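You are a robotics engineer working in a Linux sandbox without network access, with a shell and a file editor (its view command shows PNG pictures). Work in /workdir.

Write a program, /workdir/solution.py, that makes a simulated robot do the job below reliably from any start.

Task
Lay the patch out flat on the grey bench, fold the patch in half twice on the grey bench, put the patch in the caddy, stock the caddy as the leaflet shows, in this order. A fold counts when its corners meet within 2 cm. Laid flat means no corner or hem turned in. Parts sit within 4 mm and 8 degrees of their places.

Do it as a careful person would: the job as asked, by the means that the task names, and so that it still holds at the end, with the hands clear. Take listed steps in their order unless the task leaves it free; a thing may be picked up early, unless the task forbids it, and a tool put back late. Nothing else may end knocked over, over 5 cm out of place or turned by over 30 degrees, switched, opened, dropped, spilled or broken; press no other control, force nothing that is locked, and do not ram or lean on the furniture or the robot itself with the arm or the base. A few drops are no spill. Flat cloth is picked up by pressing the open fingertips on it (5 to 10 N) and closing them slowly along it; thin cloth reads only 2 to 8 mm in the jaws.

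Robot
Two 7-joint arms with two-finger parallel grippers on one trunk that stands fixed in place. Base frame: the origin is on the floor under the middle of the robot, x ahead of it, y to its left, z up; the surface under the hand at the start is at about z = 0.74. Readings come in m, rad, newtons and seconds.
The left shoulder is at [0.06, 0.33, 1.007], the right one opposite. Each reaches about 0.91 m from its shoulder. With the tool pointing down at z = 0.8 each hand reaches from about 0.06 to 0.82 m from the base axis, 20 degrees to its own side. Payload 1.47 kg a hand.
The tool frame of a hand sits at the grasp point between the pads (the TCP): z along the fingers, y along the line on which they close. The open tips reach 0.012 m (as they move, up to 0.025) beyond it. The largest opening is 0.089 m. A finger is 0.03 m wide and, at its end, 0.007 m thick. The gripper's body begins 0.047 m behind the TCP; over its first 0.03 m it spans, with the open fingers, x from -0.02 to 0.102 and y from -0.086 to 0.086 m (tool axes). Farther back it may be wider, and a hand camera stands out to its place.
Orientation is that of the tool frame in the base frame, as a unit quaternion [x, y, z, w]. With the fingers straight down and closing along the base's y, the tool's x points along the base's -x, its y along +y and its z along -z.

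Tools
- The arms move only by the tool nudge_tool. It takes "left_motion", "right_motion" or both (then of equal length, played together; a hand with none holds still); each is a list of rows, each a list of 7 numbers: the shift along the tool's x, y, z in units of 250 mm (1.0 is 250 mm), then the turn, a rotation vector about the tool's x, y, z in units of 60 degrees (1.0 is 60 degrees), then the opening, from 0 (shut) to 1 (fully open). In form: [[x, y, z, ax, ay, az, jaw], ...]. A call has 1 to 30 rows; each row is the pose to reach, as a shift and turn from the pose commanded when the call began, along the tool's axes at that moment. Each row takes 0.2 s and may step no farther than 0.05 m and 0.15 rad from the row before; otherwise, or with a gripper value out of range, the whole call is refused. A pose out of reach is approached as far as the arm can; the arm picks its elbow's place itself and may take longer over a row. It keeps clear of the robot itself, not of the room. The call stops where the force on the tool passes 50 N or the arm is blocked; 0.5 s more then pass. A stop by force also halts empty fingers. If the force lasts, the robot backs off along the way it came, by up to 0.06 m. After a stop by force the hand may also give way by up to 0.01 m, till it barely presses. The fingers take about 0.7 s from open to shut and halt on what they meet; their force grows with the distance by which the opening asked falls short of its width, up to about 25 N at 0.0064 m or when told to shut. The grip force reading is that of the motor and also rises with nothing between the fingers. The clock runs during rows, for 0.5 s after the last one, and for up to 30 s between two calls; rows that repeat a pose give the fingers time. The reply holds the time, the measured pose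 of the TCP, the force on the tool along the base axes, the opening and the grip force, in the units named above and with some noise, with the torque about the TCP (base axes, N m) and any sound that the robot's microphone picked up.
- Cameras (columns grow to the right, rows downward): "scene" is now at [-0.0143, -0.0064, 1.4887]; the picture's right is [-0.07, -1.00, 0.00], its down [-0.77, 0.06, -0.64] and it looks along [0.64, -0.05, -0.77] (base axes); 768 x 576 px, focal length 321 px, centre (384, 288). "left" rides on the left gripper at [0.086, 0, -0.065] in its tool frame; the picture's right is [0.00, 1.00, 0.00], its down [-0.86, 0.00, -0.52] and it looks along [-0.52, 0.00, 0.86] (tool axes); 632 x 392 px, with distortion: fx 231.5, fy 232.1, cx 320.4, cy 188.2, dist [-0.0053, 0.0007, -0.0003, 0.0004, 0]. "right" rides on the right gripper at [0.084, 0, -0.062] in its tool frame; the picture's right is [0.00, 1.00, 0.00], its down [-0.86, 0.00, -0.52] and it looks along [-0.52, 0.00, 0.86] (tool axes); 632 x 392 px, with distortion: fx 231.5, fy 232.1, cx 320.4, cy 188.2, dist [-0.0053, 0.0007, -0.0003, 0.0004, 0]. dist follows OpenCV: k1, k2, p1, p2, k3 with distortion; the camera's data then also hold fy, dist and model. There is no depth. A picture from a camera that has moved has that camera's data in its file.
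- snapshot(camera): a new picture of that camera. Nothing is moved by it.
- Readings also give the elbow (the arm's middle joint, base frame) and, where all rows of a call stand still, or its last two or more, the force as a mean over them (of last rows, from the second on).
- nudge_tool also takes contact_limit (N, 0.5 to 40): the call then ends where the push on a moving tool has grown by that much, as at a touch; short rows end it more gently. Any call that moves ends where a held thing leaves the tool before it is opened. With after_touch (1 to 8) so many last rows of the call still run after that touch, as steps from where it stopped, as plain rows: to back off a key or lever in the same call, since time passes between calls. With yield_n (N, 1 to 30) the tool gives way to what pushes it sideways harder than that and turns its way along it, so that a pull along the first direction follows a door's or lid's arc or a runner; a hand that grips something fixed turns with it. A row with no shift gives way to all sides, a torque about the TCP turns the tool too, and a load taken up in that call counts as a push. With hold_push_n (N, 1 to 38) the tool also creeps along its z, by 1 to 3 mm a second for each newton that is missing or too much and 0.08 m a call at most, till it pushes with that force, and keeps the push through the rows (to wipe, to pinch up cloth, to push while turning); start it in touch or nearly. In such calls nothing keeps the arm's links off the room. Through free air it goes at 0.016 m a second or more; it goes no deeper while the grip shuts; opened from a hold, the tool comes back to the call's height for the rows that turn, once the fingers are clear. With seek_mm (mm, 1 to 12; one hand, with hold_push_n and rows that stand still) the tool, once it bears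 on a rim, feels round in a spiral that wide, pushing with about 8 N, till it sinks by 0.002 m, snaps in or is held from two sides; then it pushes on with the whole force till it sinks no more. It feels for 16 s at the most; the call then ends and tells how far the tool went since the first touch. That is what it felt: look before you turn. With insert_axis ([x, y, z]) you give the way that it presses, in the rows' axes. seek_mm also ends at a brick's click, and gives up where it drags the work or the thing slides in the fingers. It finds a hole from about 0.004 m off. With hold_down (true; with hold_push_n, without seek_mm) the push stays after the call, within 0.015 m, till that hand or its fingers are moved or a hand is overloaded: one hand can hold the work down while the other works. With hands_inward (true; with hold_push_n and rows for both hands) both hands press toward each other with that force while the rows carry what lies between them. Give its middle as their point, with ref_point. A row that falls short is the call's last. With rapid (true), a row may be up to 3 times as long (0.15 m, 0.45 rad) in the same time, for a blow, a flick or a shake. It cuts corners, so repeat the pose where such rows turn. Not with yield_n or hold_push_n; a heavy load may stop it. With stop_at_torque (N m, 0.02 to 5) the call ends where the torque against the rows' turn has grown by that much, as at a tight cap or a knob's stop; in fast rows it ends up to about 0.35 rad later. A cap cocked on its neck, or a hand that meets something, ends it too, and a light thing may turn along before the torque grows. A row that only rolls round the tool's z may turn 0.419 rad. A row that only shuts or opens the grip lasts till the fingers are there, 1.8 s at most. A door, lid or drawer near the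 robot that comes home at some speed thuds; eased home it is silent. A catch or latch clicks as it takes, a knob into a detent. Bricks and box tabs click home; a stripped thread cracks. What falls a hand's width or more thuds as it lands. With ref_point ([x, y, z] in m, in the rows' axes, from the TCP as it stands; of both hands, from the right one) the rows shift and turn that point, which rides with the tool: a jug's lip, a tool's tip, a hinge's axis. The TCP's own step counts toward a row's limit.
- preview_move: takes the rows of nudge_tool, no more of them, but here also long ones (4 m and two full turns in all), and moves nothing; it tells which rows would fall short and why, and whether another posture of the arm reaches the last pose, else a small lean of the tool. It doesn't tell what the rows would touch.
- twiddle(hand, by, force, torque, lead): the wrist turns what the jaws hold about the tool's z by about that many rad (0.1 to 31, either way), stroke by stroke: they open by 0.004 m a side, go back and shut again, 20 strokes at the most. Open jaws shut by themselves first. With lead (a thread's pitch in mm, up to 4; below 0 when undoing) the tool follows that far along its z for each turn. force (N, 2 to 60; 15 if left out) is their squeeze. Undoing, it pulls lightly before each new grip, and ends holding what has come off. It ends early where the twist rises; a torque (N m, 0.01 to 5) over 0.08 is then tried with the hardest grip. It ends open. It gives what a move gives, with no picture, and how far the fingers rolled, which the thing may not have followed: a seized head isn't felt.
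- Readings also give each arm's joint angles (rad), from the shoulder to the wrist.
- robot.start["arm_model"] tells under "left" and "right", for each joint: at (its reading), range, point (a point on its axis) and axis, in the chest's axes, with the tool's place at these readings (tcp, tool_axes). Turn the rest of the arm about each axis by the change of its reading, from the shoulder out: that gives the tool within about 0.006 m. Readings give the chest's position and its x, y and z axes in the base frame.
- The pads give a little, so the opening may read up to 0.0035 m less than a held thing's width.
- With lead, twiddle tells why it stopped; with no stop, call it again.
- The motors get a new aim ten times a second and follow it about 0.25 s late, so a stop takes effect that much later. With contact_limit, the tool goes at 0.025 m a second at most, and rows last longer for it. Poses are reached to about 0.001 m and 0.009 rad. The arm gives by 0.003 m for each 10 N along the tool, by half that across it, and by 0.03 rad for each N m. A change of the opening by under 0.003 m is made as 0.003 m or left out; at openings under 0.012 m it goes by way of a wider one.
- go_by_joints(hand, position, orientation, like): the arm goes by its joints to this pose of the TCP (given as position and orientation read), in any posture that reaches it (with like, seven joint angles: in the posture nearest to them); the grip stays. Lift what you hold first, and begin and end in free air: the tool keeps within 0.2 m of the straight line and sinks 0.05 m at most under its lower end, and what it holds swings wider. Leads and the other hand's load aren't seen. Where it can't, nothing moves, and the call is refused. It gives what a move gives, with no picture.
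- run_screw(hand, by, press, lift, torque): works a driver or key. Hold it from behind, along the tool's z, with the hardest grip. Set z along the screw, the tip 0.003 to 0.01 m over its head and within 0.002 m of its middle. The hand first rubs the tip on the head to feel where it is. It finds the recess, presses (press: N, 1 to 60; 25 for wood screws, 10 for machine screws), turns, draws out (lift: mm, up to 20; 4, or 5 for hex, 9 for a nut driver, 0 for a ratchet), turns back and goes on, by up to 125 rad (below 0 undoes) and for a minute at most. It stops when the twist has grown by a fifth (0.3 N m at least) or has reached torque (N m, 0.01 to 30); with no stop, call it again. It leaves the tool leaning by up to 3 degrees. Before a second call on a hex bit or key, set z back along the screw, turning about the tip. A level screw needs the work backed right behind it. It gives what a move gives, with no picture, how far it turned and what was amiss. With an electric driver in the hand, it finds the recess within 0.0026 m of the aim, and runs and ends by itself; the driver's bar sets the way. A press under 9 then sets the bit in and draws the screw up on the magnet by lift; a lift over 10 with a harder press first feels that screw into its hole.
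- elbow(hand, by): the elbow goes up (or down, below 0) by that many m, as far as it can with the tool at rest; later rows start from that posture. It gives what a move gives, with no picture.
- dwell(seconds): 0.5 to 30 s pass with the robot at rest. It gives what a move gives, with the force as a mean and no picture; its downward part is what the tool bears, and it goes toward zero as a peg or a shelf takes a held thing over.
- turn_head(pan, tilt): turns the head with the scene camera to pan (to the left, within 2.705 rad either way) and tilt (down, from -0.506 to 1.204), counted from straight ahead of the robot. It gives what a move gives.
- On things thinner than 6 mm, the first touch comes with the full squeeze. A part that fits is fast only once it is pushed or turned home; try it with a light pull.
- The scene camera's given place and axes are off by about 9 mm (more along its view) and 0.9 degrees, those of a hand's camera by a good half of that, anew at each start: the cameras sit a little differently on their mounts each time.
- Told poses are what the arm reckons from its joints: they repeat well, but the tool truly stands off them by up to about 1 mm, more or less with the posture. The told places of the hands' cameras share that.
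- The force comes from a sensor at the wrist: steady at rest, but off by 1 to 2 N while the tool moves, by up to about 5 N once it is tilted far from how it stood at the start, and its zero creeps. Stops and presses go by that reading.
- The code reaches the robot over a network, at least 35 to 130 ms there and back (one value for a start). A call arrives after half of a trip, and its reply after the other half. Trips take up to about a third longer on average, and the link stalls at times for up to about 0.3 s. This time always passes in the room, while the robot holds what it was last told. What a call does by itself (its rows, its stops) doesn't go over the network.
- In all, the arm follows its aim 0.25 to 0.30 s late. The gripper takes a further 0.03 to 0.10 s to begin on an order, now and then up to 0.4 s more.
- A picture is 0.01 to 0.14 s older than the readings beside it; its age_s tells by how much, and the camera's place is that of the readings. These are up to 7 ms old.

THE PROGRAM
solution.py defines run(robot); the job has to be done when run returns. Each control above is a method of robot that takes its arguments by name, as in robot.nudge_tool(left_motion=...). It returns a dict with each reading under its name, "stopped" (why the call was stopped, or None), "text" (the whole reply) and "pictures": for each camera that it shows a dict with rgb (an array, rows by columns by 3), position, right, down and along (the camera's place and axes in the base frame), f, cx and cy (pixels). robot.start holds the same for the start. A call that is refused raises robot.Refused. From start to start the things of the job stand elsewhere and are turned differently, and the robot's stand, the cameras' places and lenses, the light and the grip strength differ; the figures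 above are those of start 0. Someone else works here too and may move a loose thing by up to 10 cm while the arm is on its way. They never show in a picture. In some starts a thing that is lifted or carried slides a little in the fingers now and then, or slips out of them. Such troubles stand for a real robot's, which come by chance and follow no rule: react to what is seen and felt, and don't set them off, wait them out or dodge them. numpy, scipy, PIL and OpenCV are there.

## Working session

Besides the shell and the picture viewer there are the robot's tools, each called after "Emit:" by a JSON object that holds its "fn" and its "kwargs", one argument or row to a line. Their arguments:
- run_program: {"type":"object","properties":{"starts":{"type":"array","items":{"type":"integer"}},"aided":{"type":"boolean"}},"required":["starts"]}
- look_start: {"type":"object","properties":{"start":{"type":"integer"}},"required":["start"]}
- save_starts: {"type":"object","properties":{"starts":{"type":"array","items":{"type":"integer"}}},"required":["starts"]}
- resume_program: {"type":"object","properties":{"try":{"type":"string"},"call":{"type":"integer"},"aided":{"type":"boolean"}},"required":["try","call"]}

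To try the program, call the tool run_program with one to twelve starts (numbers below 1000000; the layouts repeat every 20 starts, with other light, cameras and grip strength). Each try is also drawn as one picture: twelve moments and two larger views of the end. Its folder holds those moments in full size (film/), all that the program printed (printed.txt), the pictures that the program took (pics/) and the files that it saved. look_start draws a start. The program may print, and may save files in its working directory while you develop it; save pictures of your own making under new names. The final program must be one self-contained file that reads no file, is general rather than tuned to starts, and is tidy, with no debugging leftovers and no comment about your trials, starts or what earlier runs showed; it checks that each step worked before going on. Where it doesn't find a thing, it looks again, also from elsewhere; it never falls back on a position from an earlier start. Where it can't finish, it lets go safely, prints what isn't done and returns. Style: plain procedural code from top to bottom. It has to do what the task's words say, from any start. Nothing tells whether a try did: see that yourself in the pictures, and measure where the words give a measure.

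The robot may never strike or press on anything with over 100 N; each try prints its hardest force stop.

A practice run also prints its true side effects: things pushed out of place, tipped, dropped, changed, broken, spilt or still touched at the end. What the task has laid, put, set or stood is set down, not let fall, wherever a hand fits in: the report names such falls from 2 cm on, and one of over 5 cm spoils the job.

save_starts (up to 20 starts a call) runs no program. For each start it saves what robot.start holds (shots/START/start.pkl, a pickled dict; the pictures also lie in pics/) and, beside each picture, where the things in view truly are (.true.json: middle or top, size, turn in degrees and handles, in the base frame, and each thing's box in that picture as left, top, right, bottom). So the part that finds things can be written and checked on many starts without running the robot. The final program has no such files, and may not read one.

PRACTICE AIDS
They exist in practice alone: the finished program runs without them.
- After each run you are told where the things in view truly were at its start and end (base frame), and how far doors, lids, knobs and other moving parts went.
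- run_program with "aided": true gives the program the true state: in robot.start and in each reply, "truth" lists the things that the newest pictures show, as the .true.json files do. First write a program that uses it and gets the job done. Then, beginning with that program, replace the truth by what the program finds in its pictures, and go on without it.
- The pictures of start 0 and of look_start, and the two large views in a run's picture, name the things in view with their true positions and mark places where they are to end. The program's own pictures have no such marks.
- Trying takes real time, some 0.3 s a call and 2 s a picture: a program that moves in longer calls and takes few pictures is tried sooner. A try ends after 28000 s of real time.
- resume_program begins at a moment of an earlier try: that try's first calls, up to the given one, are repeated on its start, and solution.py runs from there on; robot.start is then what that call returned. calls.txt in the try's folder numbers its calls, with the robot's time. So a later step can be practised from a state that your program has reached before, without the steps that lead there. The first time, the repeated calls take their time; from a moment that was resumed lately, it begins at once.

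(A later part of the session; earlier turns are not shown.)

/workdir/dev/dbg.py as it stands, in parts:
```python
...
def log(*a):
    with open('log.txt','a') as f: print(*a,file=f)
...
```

Emit:
{"fn": "run_program", "kwargs": {
  "starts": [163,167,168,169,170,171,172,173,175,177,178,179],
  "aided": true
}}

```text
start 163: the program ran to its end; ended at 987 s after 509 calls; force stops 0; side effects: none; picture: runs/052_start163/film.png
truly, at the start (base frame, m): patch middle [0.492, 0.155, 0.759], its own corners [[0.479, 0.151, 0.741], [0.395, 0.117, 0.764], [0.461, 0.209, 0.764], [0.607, 0.175, 0.751]], 24% lying open; grey bench top [0.675, -0.15, 0.74], turned -90.0 degrees; caddy top [0.493, -0.48, 0.746], turned -90.0 degrees; eyelet tin middle [0.601, -0.311, 0.76], turned 18.0 degrees; needle case middle [0.576, -0.252, 0.771], turned -139.0 degrees; twine spool middle [0.338, -0.366, 0.768], turned -49.0 degrees; beeswax block middle [0.352, -0.268, 0.761], turned 2.0 degrees; pole splint middle [0.417, -0.242, 0.773], turned -124.0 degrees; seam sealer bottle middle [0.605, -0.166, 0.775], turned -92.0 degrees; patch tape roll middle [0.506, -0.232, 0.755], turned -34.0 degrees; caddy middle [0.525, -0.48, 0.762], turned -90.0 degrees
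truly, at the end (base frame, m): patch middle [0.49, -0.49, 0.751], its own corners [[0.409, -0.558, 0.747], [0.419, -0.57, 0.754], [0.409, -0.564, 0.753], [0.412, -0.562, 0.751]], 26% lying open; grey bench top [0.675, -0.15, 0.74], turned -90.0 degrees; caddy top [0.494, -0.476, 0.746], turned -91.0 degrees; eyelet tin middle [0.643, -0.37, 0.766], turned 15.0 degrees; needle case middle [0.642, -0.407, 0.777], turned -139.0 degrees; twine spool middle [0.641, -0.441, 0.774], turned -70.0 degrees; beeswax block middle [0.641, -0.475, 0.767], turned -91.0 degrees; pole splint middle [0.64, -0.503, 0.779], turned -128.0 degrees; seam sealer bottle middle [0.64, -0.535, 0.781], turned -91.0 degrees; patch tape roll middle [0.638, -0.58, 0.779], turned -36.0 degrees; caddy middle [0.526, -0.476, 0.762], turned -91.0 degrees

start 167: the program ran to its end; ended at 627 s after 342 calls; force stops 0; side effects: none; picture: runs/052_start167/film.png
truly, at the start (base frame, m): patch middle [0.401, 0.213, 0.762], its own corners [[0.393, 0.223, 0.741], [0.321, 0.15, 0.772], [0.363, 0.206, 0.804], [0.527, 0.302, 0.742]], 23% lying open; grey bench top [0.575, -0.05, 0.74], turned -90.0 degrees; caddy top [0.393, -0.38, 0.746], turned -90.0 degrees; eyelet tin middle [0.521, -0.182, 0.76], turned 57.0 degrees; needle case middle [0.413, -0.069, 0.771], turned -149.0 degrees; twine spool middle [0.338, -0.131, 0.768], turned 158.0 degrees; beeswax block middle [0.289, 0.02, 0.761], turned 22.0 degrees; pole splint middle [0.343, -0.209, 0.773], turned -75.0 degrees; seam sealer bottle middle [0.46, -0.141, 0.775], turned 117.0 degrees; patch tape roll middle [0.49, -0.049, 0.755], turned -45.0 degrees; caddy middle [0.425, -0.38, 0.762], turned -90.0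 degrees
truly, at the end (base frame, m): patch middle [0.393, -0.384, 0.749], its own corners [[0.317, -0.463, 0.748], [0.318, -0.463, 0.747], [0.324, -0.467, 0.752], [0.319, -0.465, 0.751]], 26% lying open; grey bench top [0.575, -0.05, 0.74], turned -90.0 degrees; caddy top [0.394, -0.376, 0.746], turned -90.0 degrees; eyelet tin middle [0.539, -0.267, 0.766], turned 59.0 degrees; needle case middle [0.539, -0.303, 0.777], turned -136.0 degrees; twine spool middle [0.539, -0.338, 0.774], turned 92.0 degrees; beeswax block middle [0.539, -0.372, 0.767], turned -90.0 degrees; pole splint middle [0.54, -0.4, 0.779], turned -126.0 degrees; seam sealer bottle middle [0.54, -0.431, 0.781], turned 122.0 degrees; patch tape roll middle [0.539, -0.477, 0.779], turned -49.0 degrees; caddy middle [0.426, -0.376, 0.762], turned -90.0 degrees

start 168: the program ran to its end; ended at 701 s after 374 calls; force stops 0; side effects: none; picture: runs/052_start168/film.png
truly, at the start (base frame, m): patch middle [0.41, 0.213, 0.758], its own corners [[0.388, 0.216, 0.741], [0.347, 0.084, 0.741], [0.38, 0.277, 0.783], [0.48, 0.344, 0.741]], 30% lying open; grey bench top [0.575, -0.05, 0.74], turned -90.0 degrees; caddy top [0.393, -0.38, 0.746], turned -90.0 degrees; eyelet tin middle [0.56, -0.081, 0.76], turned -17.0 degrees; needle case middle [0.266, -0.204, 0.771], turned 158.0 degrees; twine spool middle [0.422, -0.143, 0.768], turned -52.0 degrees; beeswax block middle [0.478, -0.006, 0.761], turned -132.0 degrees; pole splint middle [0.337, -0.2, 0.773], turned -57.0 degrees; seam sealer bottle middle [0.378, -0.069, 0.775], turned -5.0 degrees; patch tape roll middle [0.552, -0.162, 0.755], turned 150.0 degrees; caddy middle [0.425, -0.38, 0.762], turned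 -90.0 degrees; leaflet middle [0.738, -0.305, 0.873], turned -85.0 degrees
truly, at the end (base frame, m): patch middle [0.395, -0.388, 0.75], its own corners [[0.325, -0.474, 0.747], [0.314, -0.465, 0.75], [0.322, -0.468, 0.75], [0.325, -0.466, 0.753]], 26% lying open; grey bench top [0.575, -0.05, 0.74], turned -90.0 degrees; caddy top [0.392, -0.38, 0.746], turned -90.0 degrees; eyelet tin middle [0.537, -0.271, 0.766], turned -13.0 degrees; needle case middle [0.538, -0.309, 0.777], turned 96.0 degrees; twine spool middle [0.537, -0.343, 0.774], turned -48.0 degrees; beeswax block middle [0.537, -0.376, 0.767], turned 90.0 degrees; pole splint middle [0.537, -0.405, 0.779], turned -112.0 degrees; seam sealer bottle middle [0.538, -0.435, 0.781], turned -4.0 degrees; patch tape roll middle [0.537, -0.482, 0.779], turned 151.0 degrees; caddy middle [0.424, -0.38, 0.762], turned -90.0 degrees

start 169: the program ran to its end; ended at 656 s after 354 calls; force stops 0; side effects: none; picture: runs/052_start169/film.png
truly, at the start (base frame, m): patch middle [0.406, 0.264, 0.759], its own corners [[0.398, 0.271, 0.741], [0.368, 0.184, 0.755], [0.359, 0.314, 0.773], [0.427, 0.409, 0.741]], 24% lying open; grey bench top [0.625, -0.05, 0.74], turned -90.0 degrees; caddy top [0.443, -0.38, 0.746], turned -90.0 degrees; eyelet tin middle [0.615, -0.056, 0.76], turned 145.0 degrees; needle case middle [0.42, 0.044, 0.771], turned 37.0 degrees; twine spool middle [0.404, -0.03, 0.768], turned -22.0 degrees; beeswax block middle [0.299, -0.21, 0.761], turned 158.0 degrees; pole splint middle [0.358, -0.161, 0.773], turned -117.0 degrees; seam sealer bottle middle [0.434, -0.173, 0.775], turned 110.0 degrees; patch tape roll middle [0.517, -0.2, 0.755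], turned 145.0 degrees; caddy middle [0.475, -0.38, 0.762], turned -90.0 degrees
truly, at the end (base frame, m): patch middle [0.442, -0.389, 0.75], its own corners [[0.366, -0.47, 0.752], [0.372, -0.473, 0.75], [0.367, -0.467, 0.758], [0.366, -0.466, 0.756]], 26% lying open; grey bench top [0.625, -0.05, 0.74], turned -90.0 degrees; caddy top [0.443, -0.38, 0.746], turned -90.0 degrees; eyelet tin middle [0.589, -0.271, 0.766], turned 149.0 degrees; needle case middle [0.589, -0.308, 0.777], turned 41.0 degrees; twine spool middle [0.589, -0.342, 0.774], turned -23.0 degrees; beeswax block middle [0.299, -0.21, 0.761], turned 158.0 degrees; pole splint middle [0.589, -0.404, 0.779], turned -176.0 degrees; seam sealer bottle middle [0.59, -0.435, 0.781], turned 107.0 degrees; patch tape roll middle [0.589, -0.481, 0.779], turned 149.0 degrees; caddy middle [0.475, -0.38, 0.762], turned -90.0 degrees

start 170: the program ran to its end; ended at 1686 s after 776 calls; force stops 1, the hardest at 50 N; side effects: none; picture: runs/052_start170/film.png
truly, at the start (base frame, m): patch middle [0.415, 0.323, 0.758], its own corners [[0.405, 0.336, 0.741], [0.317, 0.285, 0.766], [0.402, 0.394, 0.76], [0.538, 0.355, 0.741]], 23% lying open; grey bench top [0.575, 0.0, 0.74], turned -90.0 degrees; caddy top [0.393, -0.33, 0.746], turned -90.0 degrees; eyelet tin middle [0.541, -0.13, 0.76], turned -81.0 degrees; needle case middle [0.345, -0.145, 0.771], turned 88.0 degrees; twine spool middle [0.302, -0.061, 0.768], turned -129.0 degrees; beeswax block middle [0.446, -0.097, 0.761], turned -58.0 degrees; pole splint middle [0.414, -0.143, 0.773], turned -107.0 degrees; seam sealer bottle middle [0.248, -0.213, 0.775], turned 86.0 degrees; patch tape roll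 middle [0.442, 0.073, 0.755], turned -167.0 degrees; caddy middle [0.425, -0.33, 0.762], turned -90.0 degrees; leaflet middle [0.797, -0.226, 0.873], turned -86.0 degrees
truly, at the end (base frame, m): patch middle [0.436, 0.319, 0.743], its own corners [[0.581, 0.141, 0.741], [0.567, 0.448, 0.748], [0.302, 0.504, 0.741], [0.267, 0.171, 0.741]], 92% lying open; grey bench top [0.575, 0.0, 0.74], turned -90.0 degrees; caddy top [0.393, -0.33, 0.746], turned -90.0 degrees; eyelet tin middle [0.541, -0.13, 0.76], turned -81.0 degrees; needle case middle [0.345, -0.145, 0.771], turned 88.0 degrees; twine spool middle [0.302, -0.061, 0.768], turned -129.0 degrees; beeswax block middle [0.446, -0.097, 0.761], turned -58.0 degrees; pole splint middle [0.414, -0.143, 0.773], turned -107.0 degrees; seam sealer bottle middle [0.248, -0.213, 0.775], turned 86.0 degrees; patch tape roll middle [0.439, 0.058, 0.755], turned -167.0 degrees; caddy middle [0.425, -0.33, 0.762], turned -90.0 degrees
Not done: the patch does not lie folded twice in the caddy.
Not done: these parts are not in their seats: eyelet tin, needle case, twine spool, beeswax block, pole splint, seam sealer bottle, patch tape roll

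start 171: the program ran to its end; ended at 699 s after 371 calls; force stops 0; side effects: none; picture: runs/052_start171/film.png
truly, at the start (base frame, m): patch middle [0.444, 0.194, 0.76], its own corners [[0.441, 0.196, 0.741], [0.364, 0.146, 0.755], [0.396, 0.167, 0.787], [0.564, 0.295, 0.741]], 24% lying open; grey bench top [0.575, -0.15, 0.74], turned -90.0 degrees; caddy top [0.393, -0.48, 0.746], turned -90.0 degrees; eyelet tin middle [0.277, -0.131, 0.76], turned 49.0 degrees; needle case middle [0.423, -0.077, 0.771], turned 100.0 degrees; twine spool middle [0.448, -0.17, 0.768], turned 146.0 degrees; beeswax block middle [0.414, -0.227, 0.761], turned 179.0 degrees; pole splint middle [0.356, -0.301, 0.773], turned -98.0 degrees; seam sealer bottle middle [0.54, -0.203, 0.775], turned 168.0 degrees; patch tape roll middle [0.436, -0.296, 0.755], turned 93.0 degrees; leaflet middle [0.728, -0.293, 0.873], turned -101.0 degrees; caddy middle [0.425, -0.48, 0.762], turned -90.0 degrees
truly, at the end (base frame, m): patch middle [0.392, -0.487, 0.75], its own corners [[0.315, -0.564, 0.747], [0.325, -0.572, 0.747], [0.32, -0.568, 0.759], [0.318, -0.567, 0.75]], 25% lying open; grey bench top [0.575, -0.15, 0.74], turned -90.0 degrees; caddy top [0.393, -0.48, 0.746], turned -90.0 degrees; eyelet tin middle [0.538, -0.372, 0.766], turned -24.0 degrees; needle case middle [0.539, -0.408, 0.777], turned 95.0 degrees; twine spool middle [0.538, -0.442, 0.774], turned 144.0 degrees; beeswax block middle [0.539, -0.476, 0.767], turned 90.0 degrees; pole splint middle [0.539, -0.505, 0.779], turned -133.0 degrees; seam sealer bottle middle [0.539, -0.536, 0.781], turned 163.0 degrees; patch tape roll middle [0.538, -0.582, 0.779], turned 98.0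 degrees; caddy middle [0.425, -0.48, 0.762], turned -90.0 degrees

start 172: the program ran to its end; ended at 1353 s after 680 calls; force stops 0; side effects: none; picture: runs/052_start172/film.png
truly, at the start (base frame, m): patch middle [0.421, 0.232, 0.757], its own corners [[0.421, 0.234, 0.741], [0.383, 0.136, 0.762], [0.367, 0.252, 0.792], [0.448, 0.387, 0.741]], 25% lying open; grey bench top [0.575, -0.1, 0.74], turned -90.0 degrees; caddy top [0.393, -0.43, 0.746], turned -90.0 degrees; eyelet tin middle [0.331, -0.097, 0.76], turned 73.0 degrees; needle case middle [0.264, -0.209, 0.771], turned 102.0 degrees; twine spool middle [0.47, -0.208, 0.768], turned 116.0 degrees; beeswax block middle [0.404, -0.154, 0.761], turned 130.0 degrees; pole splint middle [0.421, -0.211, 0.773], turned -83.0 degrees; seam sealer bottle middle [0.473, -0.075, 0.775], turned 94.0 degrees; patch tape roll middle [0.539, -0.185, 0.755], turned -158.0 degrees; caddy middle [0.425, -0.43, 0.762], turned -90.0 degrees; leaflet middle [0.762, -0.351, 0.873], turned -85.0 degrees
truly, at the end (base frame, m): patch middle [0.393, -0.439, 0.751], its own corners [[0.316, -0.517, 0.754], [0.328, -0.523, 0.753], [0.314, -0.514, 0.748], [0.317, -0.518, 0.749]], 26% lying open; grey bench top [0.575, -0.1, 0.74], turned -90.0 degrees; caddy top [0.392, -0.433, 0.746], turned -91.0 degrees; eyelet tin middle [0.539, -0.326, 0.766], turned 1.0 degrees; needle case middle [0.539, -0.362, 0.777], turned 46.0 degrees; twine spool middle [0.537, -0.397, 0.774], turned 48.0 degrees; beeswax block middle [0.538, -0.431, 0.767], turned 90.0 degrees; pole splint middle [0.537, -0.459, 0.779], turned -81.0 degrees; seam sealer bottle middle [0.537, -0.49, 0.781], turned 91.0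 degrees; patch tape roll middle [0.536, -0.536, 0.779], turned -155.0 degrees; caddy middle [0.424, -0.433, 0.762], turned -91.0 degrees

start 173: the program ran to its end; ended at 703 s after 395 calls; force stops 0; side effects: none; picture: runs/052_start173/film.png
truly, at the start (base frame, m): patch middle [0.399, 0.217, 0.761], its own corners [[0.392, 0.224, 0.741], [0.305, 0.184, 0.765], [0.371, 0.26, 0.779], [0.515, 0.257, 0.741]], 24% lying open; grey bench top [0.575, 0.0, 0.74], turned -90.0 degrees; caddy top [0.393, -0.33, 0.746], turned -90.0 degrees; eyelet tin middle [0.494, -0.089, 0.76], turned -5.0 degrees; needle case middle [0.244, -0.222, 0.771], turned -126.0 degrees; twine spool middle [0.429, -0.045, 0.768], turned 169.0 degrees; beeswax block middle [0.52, 0.0, 0.761], turned -120.0 degrees; pole splint middle [0.409, -0.095, 0.773], turned -65.0 degrees; seam sealer bottle middle [0.473, 0.089, 0.775], turned 14.0 degrees; patch tape roll middle [0.271, -0.009, 0.755], turned 24.0 degrees; caddy middle [0.425, -0.33, 0.762], turned -90.0 degrees; leaflet middle [0.754, -0.185, 0.873], turned -96.0 degrees
truly, at the end (base frame, m): patch middle [0.393, -0.342, 0.75], its own corners [[0.321, -0.422, 0.747], [0.314, -0.412, 0.75], [0.316, -0.421, 0.751], [0.322, -0.421, 0.757]], 25% lying open; grey bench top [0.575, 0.0, 0.74], turned -90.0 degrees; caddy top [0.393, -0.33, 0.746], turned -90.0 degrees; eyelet tin middle [0.538, -0.22, 0.766], turned -3.0 degrees; needle case middle [0.538, -0.258, 0.777], turned 174.0 degrees; twine spool middle [0.538, -0.292, 0.774], turned 172.0 degrees; beeswax block middle [0.538, -0.325, 0.767], turned -90.0 degrees; pole splint middle [0.538, -0.354, 0.779], turned -69.0 degrees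; seam sealer bottle middle [0.538, -0.385, 0.781], turned 24.0 degrees; patch tape roll middle [0.538, -0.432, 0.779], turned 27.0 degrees; caddy middle [0.425, -0.33, 0.762], turned -90.0 degrees

start 175: the program ran to its end; ended at 714 s after 373 calls; force stops 0; side effects: none; picture: runs/052_start175/film.png
truly, at the start (base frame, m): patch middle [0.435, 0.308, 0.756], its own corners [[0.423, 0.312, 0.741], [0.374, 0.236, 0.745], [0.407, 0.377, 0.761], [0.5, 0.443, 0.741]], 25% lying open; grey bench top [0.575, -0.05, 0.74], turned -90.0 degrees; caddy top [0.393, -0.38, 0.746], turned -90.0 degrees; eyelet tin middle [0.535, -0.107, 0.76], turned -13.0 degrees; needle case middle [0.405, -0.035, 0.771], turned 114.0 degrees; twine spool middle [0.271, -0.088, 0.768], turned 7.0 degrees; beeswax block middle [0.352, 0.025, 0.761], turned -43.0 degrees; pole splint middle [0.414, -0.08, 0.773], turned -71.0 degrees; seam sealer bottle middle [0.486, 0.025, 0.775], turned -8.0 degrees; patch tape roll middle [0.538, -0.199, 0.755], turned -33.0 degrees; caddy middle [0.425, -0.38, 0.762], turned -90.0 degrees; leaflet middle [0.726, -0.319, 0.873], turned -79.0 degrees
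truly, at the end (base frame, m): patch middle [0.394, -0.389, 0.751], its own corners [[0.326, -0.477, 0.752], [0.333, -0.476, 0.753], [0.332, -0.476, 0.752], [0.315, -0.466, 0.751]], 26% lying open; grey bench top [0.575, -0.05, 0.74], turned -90.0 degrees; caddy top [0.394, -0.379, 0.746], turned -90.0 degrees; eyelet tin middle [0.541, -0.27, 0.766], turned -8.0 degrees; needle case middle [0.541, -0.307, 0.777], turned 115.0 degrees; twine spool middle [0.541, -0.341, 0.774], turned -73.0 degrees; beeswax block middle [0.541, -0.376, 0.767], turned -90.0 degrees; pole splint middle [0.541, -0.404, 0.779], turned -52.0 degrees; seam sealer bottle middle [0.541, -0.435, 0.781], turned -8.0 degrees; patch tape roll middle [0.541, -0.48, 0.779], turned -28.0 degrees; caddy middle [0.426, -0.379, 0.762], turned -90.0 degrees

start 177: the program ran to its end; ended at 680 s after 369 calls; force stops 0; side effects: none; picture: runs/052_start177/film.png
truly, at the start (base frame, m): patch middle [0.392, 0.157, 0.759], its own corners [[0.391, 0.142, 0.741], [0.352, 0.071, 0.767], [0.338, 0.173, 0.792], [0.431, 0.306, 0.741]], 24% lying open; grey bench top [0.575, -0.15, 0.74], turned -90.0 degrees; caddy top [0.393, -0.48, 0.746], turned -90.0 degrees; eyelet tin middle [0.405, -0.257, 0.76], turned -13.0 degrees; needle case middle [0.47, -0.227, 0.771], turned 173.0 degrees; twine spool middle [0.283, -0.177, 0.768], turned 17.0 degrees; beeswax block middle [0.371, -0.127, 0.761], turned 126.0 degrees; pole splint middle [0.346, -0.301, 0.773], turned -128.0 degrees; seam sealer bottle middle [0.513, -0.171, 0.775], turned 88.0 degrees; patch tape roll middle [0.323, -0.24, 0.755], turned -37.0 degrees; caddy middle [0.425, -0.48, 0.762], turned -90.0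 degrees; leaflet middle [0.737, -0.361, 0.873], turned -88.0 degrees
truly, at the end (base frame, m): patch middle [0.394, -0.49, 0.75], its own corners [[0.322, -0.573, 0.747], [0.313, -0.565, 0.749], [0.316, -0.568, 0.75], [0.321, -0.567, 0.754]], 27% lying open; grey bench top [0.575, -0.15, 0.74], turned -90.0 degrees; caddy top [0.393, -0.48, 0.746], turned -90.0 degrees; eyelet tin middle [0.539, -0.37, 0.766], turned -54.0 degrees; needle case middle [0.538, -0.408, 0.777], turned 169.0 degrees; twine spool middle [0.539, -0.441, 0.774], turned -47.0 degrees; beeswax block middle [0.539, -0.476, 0.767], turned 90.0 degrees; pole splint middle [0.54, -0.504, 0.779], turned -164.0 degrees; seam sealer bottle middle [0.54, -0.535, 0.781], turned 89.0 degrees; patch tape roll middle [0.539, -0.582, 0.779], turned -86.0 degrees; caddy middle [0.425, -0.48, 0.762], turned -90.0 degrees

start 178: the program ran to its end; ended at 782 s after 400 calls; force stops 0; side effects: none; picture: runs/052_start178/film.png
truly, at the start (base frame, m): patch middle [0.429, 0.191, 0.76], its own corners [[0.421, 0.198, 0.741], [0.334, 0.158, 0.761], [0.401, 0.238, 0.773], [0.538, 0.213, 0.742]], 23% lying open; grey bench top [0.575, -0.05, 0.74], turned -90.0 degrees; caddy top [0.393, -0.38, 0.746], turned -90.0 degrees; eyelet tin middle [0.534, -0.071, 0.76], turned -82.0 degrees; needle case middle [0.512, 0.0, 0.771], turned -99.0 degrees; twine spool middle [0.338, -0.113, 0.768], turned 36.0 degrees; beeswax block middle [0.33, -0.058, 0.761], turned -12.0 degrees; pole splint middle [0.411, -0.129, 0.773], turned -124.0 degrees; seam sealer bottle middle [0.464, -0.145, 0.775], turned 109.0 degrees; patch tape roll middle [0.53, -0.188, 0.755], turned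 -56.0 degrees; caddy middle [0.425, -0.38, 0.762], turned -90.0 degrees; leaflet middle [0.74, -0.138, 0.873], turned -87.0 degrees
truly, at the end (base frame, m): patch middle [0.402, -0.391, 0.75], its own corners [[0.326, -0.472, 0.753], [0.328, -0.465, 0.756], [0.327, -0.469, 0.754], [0.325, -0.469, 0.753]], 26% lying open; grey bench top [0.575, -0.05, 0.74], turned -90.0 degrees; caddy top [0.393, -0.38, 0.746], turned -90.0 degrees; eyelet tin middle [0.539, -0.27, 0.766], turned -80.0 degrees; needle case middle [0.539, -0.307, 0.777], turned -94.0 degrees; twine spool middle [0.539, -0.341, 0.774], turned -53.0 degrees; beeswax block middle [0.539, -0.375, 0.767], turned -90.0 degrees; pole splint middle [0.539, -0.404, 0.779], turned -165.0 degrees; seam sealer bottle middle [0.538, -0.436, 0.781], turned 104.0 degrees; patch tape roll middle [0.538, -0.481, 0.779], turned -53.0 degrees; caddy middle [0.425, -0.38, 0.762], turned -90.0 degrees

start 179: the program ran to its end; ended at 2620 s after 1297 calls; force stops 0; side effects: none; picture: runs/052_start179/film.png
truly, at the start (base frame, m): patch middle [0.55, 0.169, 0.756], its own corners [[0.544, 0.165, 0.741], [0.519, 0.061, 0.75], [0.537, 0.226, 0.778], [0.67, 0.255, 0.741]], 27% lying open; grey bench top [0.675, -0.1, 0.74], turned -90.0 degrees; caddy top [0.493, -0.43, 0.746], turned -90.0 degrees; eyelet tin middle [0.633, -0.022, 0.76], turned -160.0 degrees; needle case middle [0.573, -0.191, 0.771], turned 123.0 degrees; twine spool middle [0.662, -0.234, 0.768], turned -35.0 degrees; beeswax block middle [0.56, -0.124, 0.761], turned 160.0 degrees; pole splint middle [0.454, -0.17, 0.773], turned -127.0 degrees; seam sealer bottle middle [0.391, -0.164, 0.775],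 turned -56.0 degrees; patch tape roll middle [0.706, -0.121, 0.755], turned -110.0 degrees; caddy middle [0.525, -0.43, 0.762], turned -90.0 degrees; leaflet middle [0.881, -0.285, 0.873], turned -86.0 degrees
truly, at the end (base frame, m): patch middle [0.498, -0.441, 0.752], its own corners [[0.413, -0.507, 0.747], [0.428, -0.502, 0.752], [0.415, -0.513, 0.765], [0.426, -0.519, 0.757]], 26% lying open; grey bench top [0.675, -0.1, 0.74], turned -90.0 degrees; caddy top [0.493, -0.43, 0.746], turned -90.0 degrees; eyelet tin middle [0.64, -0.321, 0.766], turned -158.0 degrees; needle case middle [0.639, -0.358, 0.777], turned 136.0 degrees; twine spool middle [0.639, -0.391, 0.774], turned -34.0 degrees; beeswax block middle [0.639, -0.426, 0.767], turned 90.0 degrees; pole splint middle [0.64, -0.454, 0.779], turned -129.0 degrees; seam sealer bottle middle [0.639, -0.485, 0.781], turned -52.0 degrees; patch tape roll middle [0.639, -0.532, 0.779], turned -107.0 degrees; caddy middle [0.525, -0.43, 0.762], turned -90.0 degrees
```

```bash
cd /workdir; cat > dev/f.sh <<'E'
#!/bin/bash
r=$1; shift
for d in $( [ $# -gt 0 ] && for s in "$@"; do echo /workdir/runs/${r}_start$s; done || ls -d /workdir/runs/${r}_*); do echo "== $(basename $d) actions $(grep -c ACTION $d/log.txt) wipes $(grep -c WIPE $d/log.txt) slides $(grep -c 'GAPS slide ' $d/log.txt) resurveys $(grep -c RESURVEY $d/log.txt) seeks $(grep -c SEEK $d/log.txt) real $(grep -E '^ *[0-9.]+ \(' $d/log.txt | tail -1 | cut -c8-14) $(grep GATHER $d/log.txt | sed 's/GATHER//;s/scoop right/R/;s/scoop left/L/' | tr -d '\n' | cut -c1-200)"; grep -h 'GAPS fold\|GAPS tray\|GAPS turned\|FOLD0\|SHAPE\|out of reach\|AGAIN\|Traceback\|unexpected' $d/log.txt | sed -E 's/\[\[.*\]\] max/max/; s/box \[([0-9.]+) +([0-9.]+) [^]]*\]/\1x\2/;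 s/hems \[[^]]*\] //; s/0\.0*//g; s/  +/ /g' | cut -c1-110 | awk '/^GAPS/{printf "%s | ", $0; next} {print}' | uniq; done
E
chmod +x dev/f.sh; dev/f.sh 052
```

```text
== 052_start163 actions 10 wipes 2 slides 4 resurveys 1 seeks 1 real ( 3838)  0.0022 0.0022 R 0.003 8.0 L 0.0022 27.5 R 0.0044 28.1
FOLD0 335x315 area 1022 gaps [7 7 1 4]
GAPS fold1 max 317 pairs 4 5 75 | SHAPE 169x319 area 518 gaps [7 3 5 8]
GAPS turned max 313 pairs 3 5 751 | SHAPE 316x168 area 510 gaps [8 8 3 4]
GAPS fold2 max 16 pairs 10 26 762 | SHAPE 16x172 area 263 gaps [6 3 5 7]
 672.9 ( 3266) r [5674, -4096, 1.0802] [-45.0, -25.0, 25.0] F[2, -2, -4] w41 g27.9 q[-2, 9, -6, 4, 8, 2.4, 6] 
GAPS tray max 17 pairs 12 26 768 | SHAPE 157x169 area 252 gaps [6 3 5 4]
== 052_start167 actions 3 wipes 1 slides 5 resurveys 0 seeks 1 real ( 2316)  0.0023 0.0023 R 0.0027 26.3 L 0.0023 26.2 R 0.0043 25.6
FOLD0 335x315 area 1020 gaps [9 8 5 7]
GAPS fold1 max 317 pairs 3 51 749 | SHAPE 169x316 area 516 gaps [7 4 2 6]
GAPS turned max 315 pairs 3 5 748 | SHAPE 314x169 area 511 gaps [5 7 5 3]
GAPS fold2 max 9 pairs 4 27 755 | SHAPE 158x169 area 259 gaps [4 4 5 5]
GAPS tray max 9 pairs 5 26 76 | SHAPE 153x166 area 246 gaps [5 4 3 4]
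== 052_start168 actions 4 wipes 1 slides 6 resurveys 0 seeks 0 real ( 2679)  0.0024 0.0024 R 0.0028 20.9 L 0.0028 21.3 R 0.0048 14.7
FOLD0 337x315 area 1028 gaps [6 7 3 1 ]
GAPS fold1 max 316 pairs 5 51 749 | SHAPE 17x317 area 518 gaps [7 3 3 6]
GAPS turned max 314 pairs 5 5 749 | SHAPE 315x169 area 514 gaps [5 6 3 3]
GAPS fold2 max 11 pairs 8 26 759 | SHAPE 173x162 area 264 gaps [6 9 6 7]
GAPS tray max 14 pairs 10 26 765 | SHAPE 166x154 area 246 gaps [5 8 2 5]
== 052_start169 actions 4 wipes 1 slides 6 resurveys 0 seeks 0 real ( 2635)  0.0024 0.0024 R 0.0028 25.9 L 0.0024 26.4 R 0.0043 26.2
FOLD0 336x313 area 1019 gaps [8 13 5 4]
GAPS fold1 max 315 pairs 6 5 751 | SHAPE 17x316 area 516 gaps [8 4 5 5]
GAPS turned max 312 pairs 5 51 75 | SHAPE 316x169 area 515 gaps [6 6 3 6]
GAPS fold2 max 11 pairs 8 26 756 | SHAPE 17x16 area 262 gaps [3 6 4 5]
GAPS tray max 11 pairs 7 26 762 | SHAPE 156x168 area 251 gaps [4 4 6 4]
== 052_start170 actions 31 wipes 7 slides 2 resurveys 0 seeks 0 real ( 6472)  0.0025 0.0025 R 0.0028 8.6 L 0.0025 28.5
FOLD0 337x312 area 1007 gaps [6 11 12 4]
GAPS fold1 max 317 pairs 4 51 749 | SHAPE 17x316 area 521 gaps [7 2 3 5]
GAPS turned max 315 pairs 4 51 75 | SHAPE 315x17 area 516 gaps [6 8 3 3]
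GAPS fold2 max 21 pairs 15 26 763 | SHAPE 16x175 area 269 gaps [11 4 5 4]
STAGE AGAIN 0
== 052_start171 actions 4 wipes 1 slides 6 resurveys 0 seeks 0 real ( 2610)  0.0023 0.0023 R 0.0027 27.9 L 0.0023 27.6 R 0.0046 28.3
FOLD0 335x314 area 1024 gaps [4 5 6 8]
GAPS fold1 max 317 pairs 9 5 749 | SHAPE 17x317 area 517 gaps [7 3 5 8]
GAPS turned max 314 pairs 9 5 75 | SHAPE 315x169 area 511 gaps [7 7 4 4]
GAPS fold2 max 14 pairs 12 26 756 | SHAPE 159x171 area 263 gaps [8 4 4 4]
GAPS tray max 14 pairs 13 25 765 | SHAPE 169x156 area 252 gaps [4 6 3 4]
== 052_start172 actions 14 wipes 5 slides 7 resurveys 0 seeks 1 real ( 4899)  0.0024 0.0024 R 0.0028 8.1 L 0.0028 28.1 0.0024 0.0024 R 0.0028 9.3 L 0.0036 9.2 R 0.0044 17.5
FOLD0 316x335 area 1023 gaps [9 4 8 5]
GAPS fold1 max 338 pairs 3 51 749 | SHAPE 159x336 area 518 gaps [7 3 3 5]
GAPS turned max 335 pairs 3 5 749 | SHAPE 335x16 area 514 gaps [6 9 3 3]
GAPS fold2 max 18 pairs 17 26 762 | SHAPE 171x163 area 263 gaps [11 3 6 1 ]
STAGE AGAIN 0
FOLD0 314x337 area 1019 gaps [11 4 9 4]
GAPS fold1 max 339 pairs 10 5 751 | SHAPE 16x338 area 516 gaps [7 5 5 6]
GAPS turned max 337 pairs 10 5 752 | SHAPE 336x16 area 513 gaps [7 7 3 5]
GAPS fold2 max 18 pairs 13 26 76 | SHAPE 17x163 area 263 gaps [7 3 5 6]
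GAPS tray max 18 pairs 14 26 766 | SHAPE 161x167 area 254 gaps [4 8 3 4]
== 052_start173 actions 4 wipes 2 slides 6 resurveys 0 seeks 0 real ( 2750)  0.0024 0.0024 R 0.0027 6.3 L 0.0027 10.1 R 0.0043 25.6
FOLD0 335x315 area 1023 gaps [6 1 6 5]
GAPS fold1 max 317 pairs 6 5 75 | SHAPE 17x318 area 518 gaps [7 3 2 6]
GAPS turned max 316 pairs 6 5 75 | SHAPE 318x17 area 515 gaps [7 8 5 5]
GAPS fold2 max 13 pairs 10 26 759 | SHAPE 17x162 area 264 gaps [4 8 4 6]
GAPS tray max 14 pairs 10 25 764 | SHAPE 155x166 area 250 gaps [4 4 3 4]
== 052_start175 actions 4 wipes 1 slides 5 resurveys 0 seeks 2 real ( 2791)  0.0023 0.0023 R 0.0029 27.7 L 0.0023 28.0 R 0.0044 27.4
FOLD0 334x314 area 1019 gaps [8 5 1 6]
GAPS fold1 max 334 pairs 3 5 75 | SHAPE 335x159 area 514 gaps [7 7 4 3]
GAPS turned max 331 pairs 4 51 75 | SHAPE 334x158 area 509 gaps [8 8 3 4]
GAPS fold2 max 16 pairs 13 27 762 | SHAPE 162x169 area 259 gaps [7 8 3 6]
GAPS tray max 21 pairs 16 26 767 | SHAPE 16x168 area 250 gaps [8 12 3 4]
== 052_start177 actions 4 wipes 1 slides 6 resurveys 0 seeks 0 real ( 2662)  0.0024 0.0024 R 0.0029 28.0 L 0.0024 27.7 R 0.0043 27.6
FOLD0 314x337 area 1019 gaps [1 6 7 3]
GAPS fold1 max 318 pairs 6 5 75 | SHAPE 317x168 area 521 gaps [4 8 3 3]
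GAPS turned max 315 pairs 6 51 75 | SHAPE 317x169 area 518 gaps [5 7 4 4]
GAPS fold2 max 11 pairs 8 26 76 | SHAPE 161x17 area 264 gaps [6 4 8 4]
GAPS tray max 13 pairs 9 27 768 | SHAPE 156x167 area 252 gaps [7 4 5 4]
== 052_start178 actions 6 wipes 1 slides 5 resurveys 0 seeks 0 real ( 3133)  0.0024 0.0024 R 0.0028 8.7 L 0.0028 7.9 R 0.0048 18.4
FOLD0 317x333 area 1025 gaps [6 7 4 8]
GAPS fold1 max 336 pairs 4 51 75 | SHAPE 16x335 area 513 gaps [8 4 4 6]
GAPS turned max 334 pairs 5 51 75 | SHAPE 335x158 area 512 gaps [7 8 2 4]
GAPS fold2 max 7 pairs 4 26 759 | SHAPE 161x167 area 258 gaps [5 7 5 6]
GAPS tray max 8 pairs 4 26 764 | SHAPE 158x164 area 246 gaps [7 7 3 3]
== 052_start179 actions 35 wipes 12 slides 7 resurveys 1 seeks 0 real ( 8992)  0.0024 0.0024 R 0.0032 5.5 L 0.0032 9.3 0.0024 0.0024 0.0024 0.0024 R 0.0028 24.1 L 0.0024 24.3 R 0.0049 14.2
FOLD0 314x337 area 1027 gaps [5 1 6 8]
GAPS fold1 max 338 pairs 5 51 751 | SHAPE 339x161 area 517 gaps [8 8 6 2]
GAPS turned max 333 pairs 6 51 751 | SHAPE 335x16 area 513 gaps [8 7 3 5]
GAPS fold2 max 31 pairs 17 27 769 | SHAPE 169x169 area 267 gaps [5 15 7 12]
STAGE AGAIN 0
FOLD0 338x311 area 1015 gaps [3 13 4 11]
GAPS fold1 max 317 pairs 13 51 752 | SHAPE 169x32 area 521 gaps [5 4 2 6]
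STAGE AGAIN 1
1729.5 ( 6880) r [5392, 1975, 7669] [-66.0, 1.0, ] F[-3, -7, 8.1] w91 g8.0 q[9, 1.2, -2, 8, 2, 1.1, 1.9] right
1731.2 ( 6892) r [5376, 1954, 7754] [-66.0, , ] F[2, -8, -8] w35 g24.8 q[1.1, 1.3, -8, 8, 8, 1.3, 1.7] right h
FOLD0 335x315 area 1023 gaps [4 9 5 1 ]
GAPS fold1 max 335 pairs 15 5 756 | SHAPE 158x339 area 518 gaps [7 2 4 6]
GAPS turned max 328 pairs 19 5 759 | SHAPE 336x158 area 510 gaps [5 9 4 3]
GAPS fold2 max 23 pairs 17 26 759 | SHAPE 17x163 area 261 gaps [4 7 3 7]
GAPS tray max 21 pairs 17 26 767 | SHAPE 166x159 area 250 gaps [6 7 2 5]
```

```bash
cd /workdir; cat > dev/layers.py <<'E'
import sys,glob,re,ast,numpy as np
np.set_printoptions(precision=1,suppress=True,linewidth=200)
A={k:[] for k in ('turned','fold2','slid','carried','tray')}
for r in sys.argv[1:]:
  for d in sorted(glob.glob('/workdir/runs/%s_*'%r)):
    order=None
    for l in open(d+'/log.txt'):
        if l.startswith('FOLD1'):
            c=np.array(ast.literal_eval(l[l.index('[['):])); bottom=set(np.argsort(c[:,0])[2:]); order=None
        if l.startswith('GAPS turned'):
            c=np.array([[0,0,0]]+ast.literal_eval(l[l.index('[['):l.index(']]')+2])); held=set(np.argsort(c[:,0])[:2]); free={0,1,2,3}-held
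            try: order=[(free-bottom).pop(),(free&bottom).pop(),(held&bottom).pop(),(held-bottom).pop()]
            except KeyError: order=None; continue
            long=np.linalg.norm(c[order[0]]-c[order[3]])
            out='%s %3.0f  T f%s h%s'%(d.split('/')[-1][:12],long,(c[order[0]]-c[order[1]])[:2],(c[order[3]]-c[order[2]])[:2])
            print(out)
        m=re.match(r'GAPS (fold2|slid|tray) \[',l)
        if m and order:
            c=np.array([[0,0,0]]+ast.literal_eval(l[l.index('[['):l.index(']]')+2]))[order]; c=c-c[0]
            if np.abs(c).max()<30: A[m[1]].append(c)
            print('      ',m[1].ljust(6),str(c[1:].tolist()).replace(' ',''),l[l.index('max'):].split('pairs')[0])
for k,v in A.items():
    if v: print(k,len(v),'mean',np.mean(v,0)[1:].round(1).tolist(),'sd',np.std(v,0)[1:].round(1).tolist())
E
python3 dev/layers.py 046 052
```

```text
046_start0 314  T f[0 0] h[-2 -1]
       fold2  [[-4,2,1],[2,3,3],[0,2,4]] max 6 
       slid   [[-3,2,-2],[-2,2,9],[-5,1,10]] max 12 
       tray   [[-4,4,1],[-1,6,3],[0,5,5]] max 7 
046_start1 313  T f[-4  1] h[-2  0]
       fold2  [[-10,9,1],[-7,5,1],[-7,3,6]] max 13 
       slid   [[-9,9,-4],[-7,5,-2],[-9,3,4]] max 13 
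       tray   [[-10,10,0],[-9,11,2],[-7,9,7]] max 14 
046_start13 328  T f[-21 -23] h[-12   3]
       fold2  [[-31,41,-1],[17,7,5],[-5,8,7]] max 59 
       slid   [[-29,42,-1],[17,7,4],[-5,8,6]] max 58 
046_start14 314  T f[11 -1] h[ 10 -27]
       fold2  [[-28,80,0],[84,197,13],[-7,16,0]] max 215 
046_start14 309  T f[-2  2] h[-1 -2]
       fold2  [[-9,10,1],[-3,5,5],[-7,7,9]] max 13 
       slid   [[-9,10,0],[-5,5,6],[-11,7,11]] max 17 
       tray   [[-9,13,6],[-2,8,8],[-3,9,15]] max 18 
046_start16 334  T f[0 0] h[ 0 -1]
       fold2  [[-6,4,2],[-1,1,3],[-2,0,6]] max 7 
       slid   [[-7,4,1],[-2,1,3],[-3,-1,7]] max 9 
       tray   [[-5,5,3],[0,4,4],[1,4,6]] max 8 
046_start19 300  T f[-1  1] h[-1  0]
       fold2  [[-3,3,1],[-6,16,4],[-6,11,6]] max 18 
       slid   [[-3,3,-1],[-5,15,2],[-5,11,7]] max 16 
       tray   [[-3,4,0],[-7,18,6],[-6,15,7]] max 20 
046_start2 330  T f[-4  1] h[-2 -3]
       fold2  [[-10,12,1],[-2,0,4],[-4,-3,7]] max 17 
       slid   [[-11,11,-2],[-3,1,5],[-6,-3,6]] max 17 
       tray   [[-13,12,1],[-4,0,4],[-6,-1,7]] max 18 
046_start3 308  T f[-9  6] h[-2  1]
       fold2  [[-11,9,1],[-7,7,4],[-11,2,8]] max 14 
       slid   [[-11,9,-3],[-10,8,2],[-14,3,4]] max 15 
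       tray   [[-8,8,3],[-10,10,6],[-11,6,10]] max 16 
046_start4 333  T f[-1  1] h[0 0]
       fold2  [[-6,3,3],[-1,0,7],[-2,-1,8]] max 8 
       slid   [[-7,4,1],[-3,1,6],[-3,-1,8]] max 9 
       tray   [[-5,3,5],[-1,2,8],[-1,1,10]] max 10 
046_start5 309  T f[-1  1] h[4 0]
       fold2  [[-2,3,2],[0,9,4],[1,8,5]] max 10 
       slid   [[-4,2,2],[-4,8,5],[-3,7,7]] max 10 
       tray   [[-2,2,2],[-1,8,7],[2,6,8]] max 11 
046_start6 310  T f[ 0 -1] h[3 2]
       fold2  [[-2,5,1],[15,2,4],[7,1,20]] max 21 
       slid   [[-2,5,1],[10,1,9],[0,-1,23]] max 23 
       tray   [[-5,7,0],[4,1,2],[5,1,14]] max 18 
052_start163 313  T f[2 2] h[-3 -1]
       fold2  [[-9,12,-6],[-6,6,-4],[-9,3,-1]] max 16 
       slid   [[-3,12,-10],[-6,7,-3],[-10,3,0]] max 16 
       tray   [[-10,12,-7],[-7,8,-3],[-10,6,-1]] max 17 
052_start167 311  T f[-2  1] h[ 2 -2]
       fold2  [[-3,2,1],[0,0,4],[3,-3,5]] max 9 
       slid   [[-2,1,-1],[-3,-1,9],[0,-3,11]] max 13 
       tray   [[-1,0,1],[1,-2,4],[6,-4,5]] max 9 
052_start168 310  T f[ 0 -2] h[4 3]
       fold2  [[-7,8,3],[-1,3,3],[2,4,5]] max 11 
       slid   [[-9,7,8],[-3,2,8],[-1,3,12]] max 14 
       tray   [[-10,9,3],[-3,5,3],[0,8,6]] max 14 
052_start169 308  T f[-4 -1] h[0 0]
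       fold2  [[-6,5,2],[-5,3,6],[-6,2,9]] max 11 
       slid   [[-11,5,6],[-11,3,10],[-12,2,12]] max 17 
       tray   [[-6,3,2],[-6,7,6],[-5,6,8]] max 11 
052_start170 311  T f[-4  1] h[-1 -2]
       fold2  [[-14,12,-10],[-7,7,-4],[-12,8,-4]] max 21 
052_start171 307  T f[-3  1] h[4 1]
       fold2  [[-10,8,1],[-6,2,3],[-4,1,11]] max 14 
       slid   [[-10,8,-2],[-8,2,2],[-9,1,11]] max 15 
       tray   [[-10,8,0],[-6,5,3],[-4,4,12]] max 14 
052_start172 333  T f[-2  0] h[-1 -1]
       fold2  [[-12,11,4],[2,0,5],[0,0,6]] max 18 
052_start172 328  T f[-9  3] h[-1  1]
       fold2  [[-15,9,-4],[-10,4,-1],[-12,4,1]] max 18 
       slid   [[-13,8,-9],[-9,3,-5],[-12,3,-1]] max 18 
       tray   [[-15,9,-5],[-11,5,-4],[-13,6,1]] max 18 
052_start173 312  T f[4 0] h[4 1]
       fold2  [[-2,10,2],[2,0,2],[4,0,8]] max 13 
       slid   [[-7,10,8],[-4,-1,10],[-3,-1,15]] max 15 
       tray   [[-8,9,3],[-5,0,4],[0,0,10]] max 14 
052_start175 328  T f[ 3 -1] h[3 0]
       fold2  [[-5,12,-1],[7,1,0],[7,1,1]] max 16 
       slid   [[-5,12,0],[7,1,1],[6,1,3]] max 16 
       tray   [[-12,11,-1],[5,1,-1],[6,1,1]] max 21 
052_start177 309  T f[-1  2] h[5 2]
       fold2  [[-7,6,1],[-4,1,2],[0,2,8]] max 11 
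       slid   [[-8,6,4],[-6,1,8],[-3,2,14]] max 14 
       tray   [[-10,8,2],[-6,5,3],[-2,6,7]] max 13 
052_start178 330  T f[2 2] h[4 2]
       fold2  [[-2,3,0],[2,3,1],[4,3,3]] max 7 
       slid   [[-1,3,0],[2,3,3],[2,5,4]] max 7 
       tray   [[-1,3,0],[2,3,1],[2,7,3]] max 8 
052_start179 329  T f[2 1] h[5 2]
       fold2  [[-17,24,-10],[-8,9,-10],[-10,11,-9]] max 31 
052_start179 322  T f[-6  4] h[ 0 -7]
       fold2  [[-15,10,-8],[1,13,-3],[-14,1,9]] max 23 
       slid   [[-10,10,-15],[3,13,-2],[-14,0,6]] max 24 
       tray   [[-13,12,-10],[2,17,-5],[-11,6,8]] max 21 
fold2 24 mean [[-7.8, 8.0, -0.5], [-1.8, 4.2, 1.8], [-3.2, 2.8, 5.5]] sd [[4.5, 4.8, 3.9], [5.4, 4.2, 3.8], [6.1, 3.7, 5.4]]
slid 21 mean [[-6.9, 6.7, -0.9], [-3.3, 3.8, 4.1], [-5.5, 2.0, 8.3]] sd [[3.5, 3.4, 5.4], [5.1, 4.2, 4.4], [5.4, 3.4, 5.3]]
tray 21 mean [[-7.6, 7.2, 0.4], [-3.1, 5.8, 2.9], [-2.7, 4.8, 7.1]] sd [[4.0, 3.7, 3.7], [4.4, 5.1, 3.6], [5.5, 4.0, 4.0]]
```

```bash
cd /workdir; grep -h "^SEAT" runs/052_*/log.txt | sed -E "s/\{'name'.*'centre': (\[[^]]*\]).*/\1/" | awk '{print}' | sort -k2,2 -s | cut -c1-100 | grep -i "wax"; grep -h "^CADDY" runs/052_*/log.txt | awk '{print $NF}' | sort -n | awk '{a[NR]=$1} END{print a[1],a[int(NR/10)],a[int(NR/2)],a[NR]}'; grep -h -B3 -A2 "stopped" runs/052_start170/log.txt | grep -B3 -A2 -m1 "50 N" | cut -c1-330
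```

```text
SEAT beeswax block [ 0.0003 -0.0041] 0.4 0.0 [0.352, -0.268, 0.761]
SEAT beeswax block [ 0.0008 -0.0011] 0.63 0.89 [0.641, -0.475, 0.767]
SEAT beeswax block [ 0.0005 -0.004 ] 0.43 0.0 [0.289, 0.02, 0.761]
SEAT beeswax block [-0.0007 -0.0015] 0.63 0.88 [0.538, -0.377, 0.767]
SEAT beeswax block [ 0.0001 -0.0041] 0.38 0.03 [0.478, -0.006, 0.761]
SEAT beeswax block [-0.0007 -0.0008] 0.57 0.89 [0.538, -0.376, 0.767]
SEAT beeswax block [ 0.0001 -0.0017] 0.41 0.08 [0.299, -0.21, 0.761]
SEAT beeswax block [ 0.0008 -0.0039] 0.41 0.06 [0.414, -0.227, 0.761]
SEAT beeswax block [-0.0004 -0.0009] 0.71 0.89 [0.539, -0.476, 0.767]
SEAT beeswax block [ 0.0002 -0.0032] 0.42 0.01 [0.404, -0.154, 0.761]
SEAT beeswax block [-0.0003 -0.0013] 0.69 0.89 [0.538, -0.431, 0.767]
SEAT beeswax block [-0.0001 -0.0041] 0.41 0.01 [0.52, 0.0, 0.761]
SEAT beeswax block [-0.0008  0.0002] 0.67 0.89 [0.538, -0.325, 0.767]
SEAT beeswax block [ 0.0011 -0.0035] 0.38 0.06 [0.352, 0.025, 0.761]
SEAT beeswax block [ 0.0008 -0.0014] 0.65 0.89 [0.54, -0.376, 0.767]
SEAT beeswax block [ 0.0006 -0.0032] 0.42 0.01 [0.371, -0.127, 0.761]
SEAT beeswax block [0. 0.] 0.63 0.9 [0.539, -0.476, 0.767]
SEAT beeswax block [ 0.0005 -0.0029] 0.42 0.05 [0.33, -0.058, 0.761]
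SEAT beeswax block [-0.0001 -0.0001] 0.66 0.89 [0.539, -0.375, 0.767]
SEAT beeswax block [-0.0003 -0.0031] 0.39 0.01 [0.56, -0.124, 0.761]
SEAT beeswax block [-0.0004 -0.0049] 0.39 0.02 [0.599, -0.277, 0.761]
SEAT beeswax block [-0.0004 -0.0045] 0.38 0.05 [0.599, -0.277, 0.761]
SEAT beeswax block [-0.0004 -0.0015] 0.66 0.89 [0.639, -0.426, 0.767]
0.42 0.49 0.63 0.75
1055.8 ( 4846)  l [0.1984, 0.4179, 1.169] [-1.0, -22.0, -14.0] F[-0.9, -0.6, -0.6] w0.0025 g21.5 q[-0.3, -0.6, -0.2, 2.0, -0.0, 2.2, -0.4] r [0.1898, 0.1997, 1.1644] [-1.0, -0.0, -1.0] F[-1.3, -0.5, 0.2] w0.0047 g27.9 q[1.2, 0.4, 0.1, 1.0, -0.1, 1.8, 1.4]
1057.0 ( 4859) stopped in row 2 (right hand): the force on the tool changed by as much as was asked; the commanded pose now lies on the row's line, as far along as the tool got l [0.1976, 0.4238, 1.1691] [-1.0, -21.0, -14.0] F[-1.6, -0.6, -0.3] w0.0025 g21.4 q[-0.3, -0.6, -0.2, 2.0, -0.0, 2.2, -0.4] r [0.1893, 0.1944, 1.1644] [-
STRETCH 0.2237709777721388
1061.5 ( 4903) stopped in row 20 (right hand): the force on the tool passed its limit at 50 N (the readings are from after the stop); the commanded pose is now the measured one l [0.511, 0.3965, 0.7936] [-1.0, -0.0, -0.0] F[0.0, 0.2, -1.5] w0.0025 g21.8 q[-0.1, 0.2, -0.0, 2.3, 0.0, 0.6, -0.2] r [0.5084, 0.1754, 0.7897] [-1.0, -0
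1063.3 ( 4911)  l [0.51, 0.3971, 0.7947] [-1.0, -0.0, -0.0] F[-0.4, 0.2, 0.0] w0.0456 g0.0 q[-0.1, 0.2, -0.0, 2.3, 0.0, 0.6, -0.2] r [0.507, 0.1744, 0.7902] [-1.0, -1.0, -1.0] F[-0.7, 0.5, 0.2] w0.0465 g0.1 q[0.8, 0.9, 0.0, 1.2, -0.0, 1.1, 0.9] stops so far: 1, the hardest at 50 N
1064.9 ( 4913)  l [0.5101, 0.3969, 0.9327] [-1.0, 0.0, -0.0] F[-0.3, 0.4, 0.1] w0.0456 g0.1 q[-0.1, -0.0, -0.0, 2.2, 0.0, 1.0, -0.2] r [0.5064, 0.1738, 0.9341] [-1.0, 0.0, 0.0] F[-0.7, -0.3, 1.1] w0.0465 g0.1 q[0.8, 0.8, 0.0, 1.0, -0.0, 1.4, 0.9] stops so far: 1, the hardest at 50 N
```

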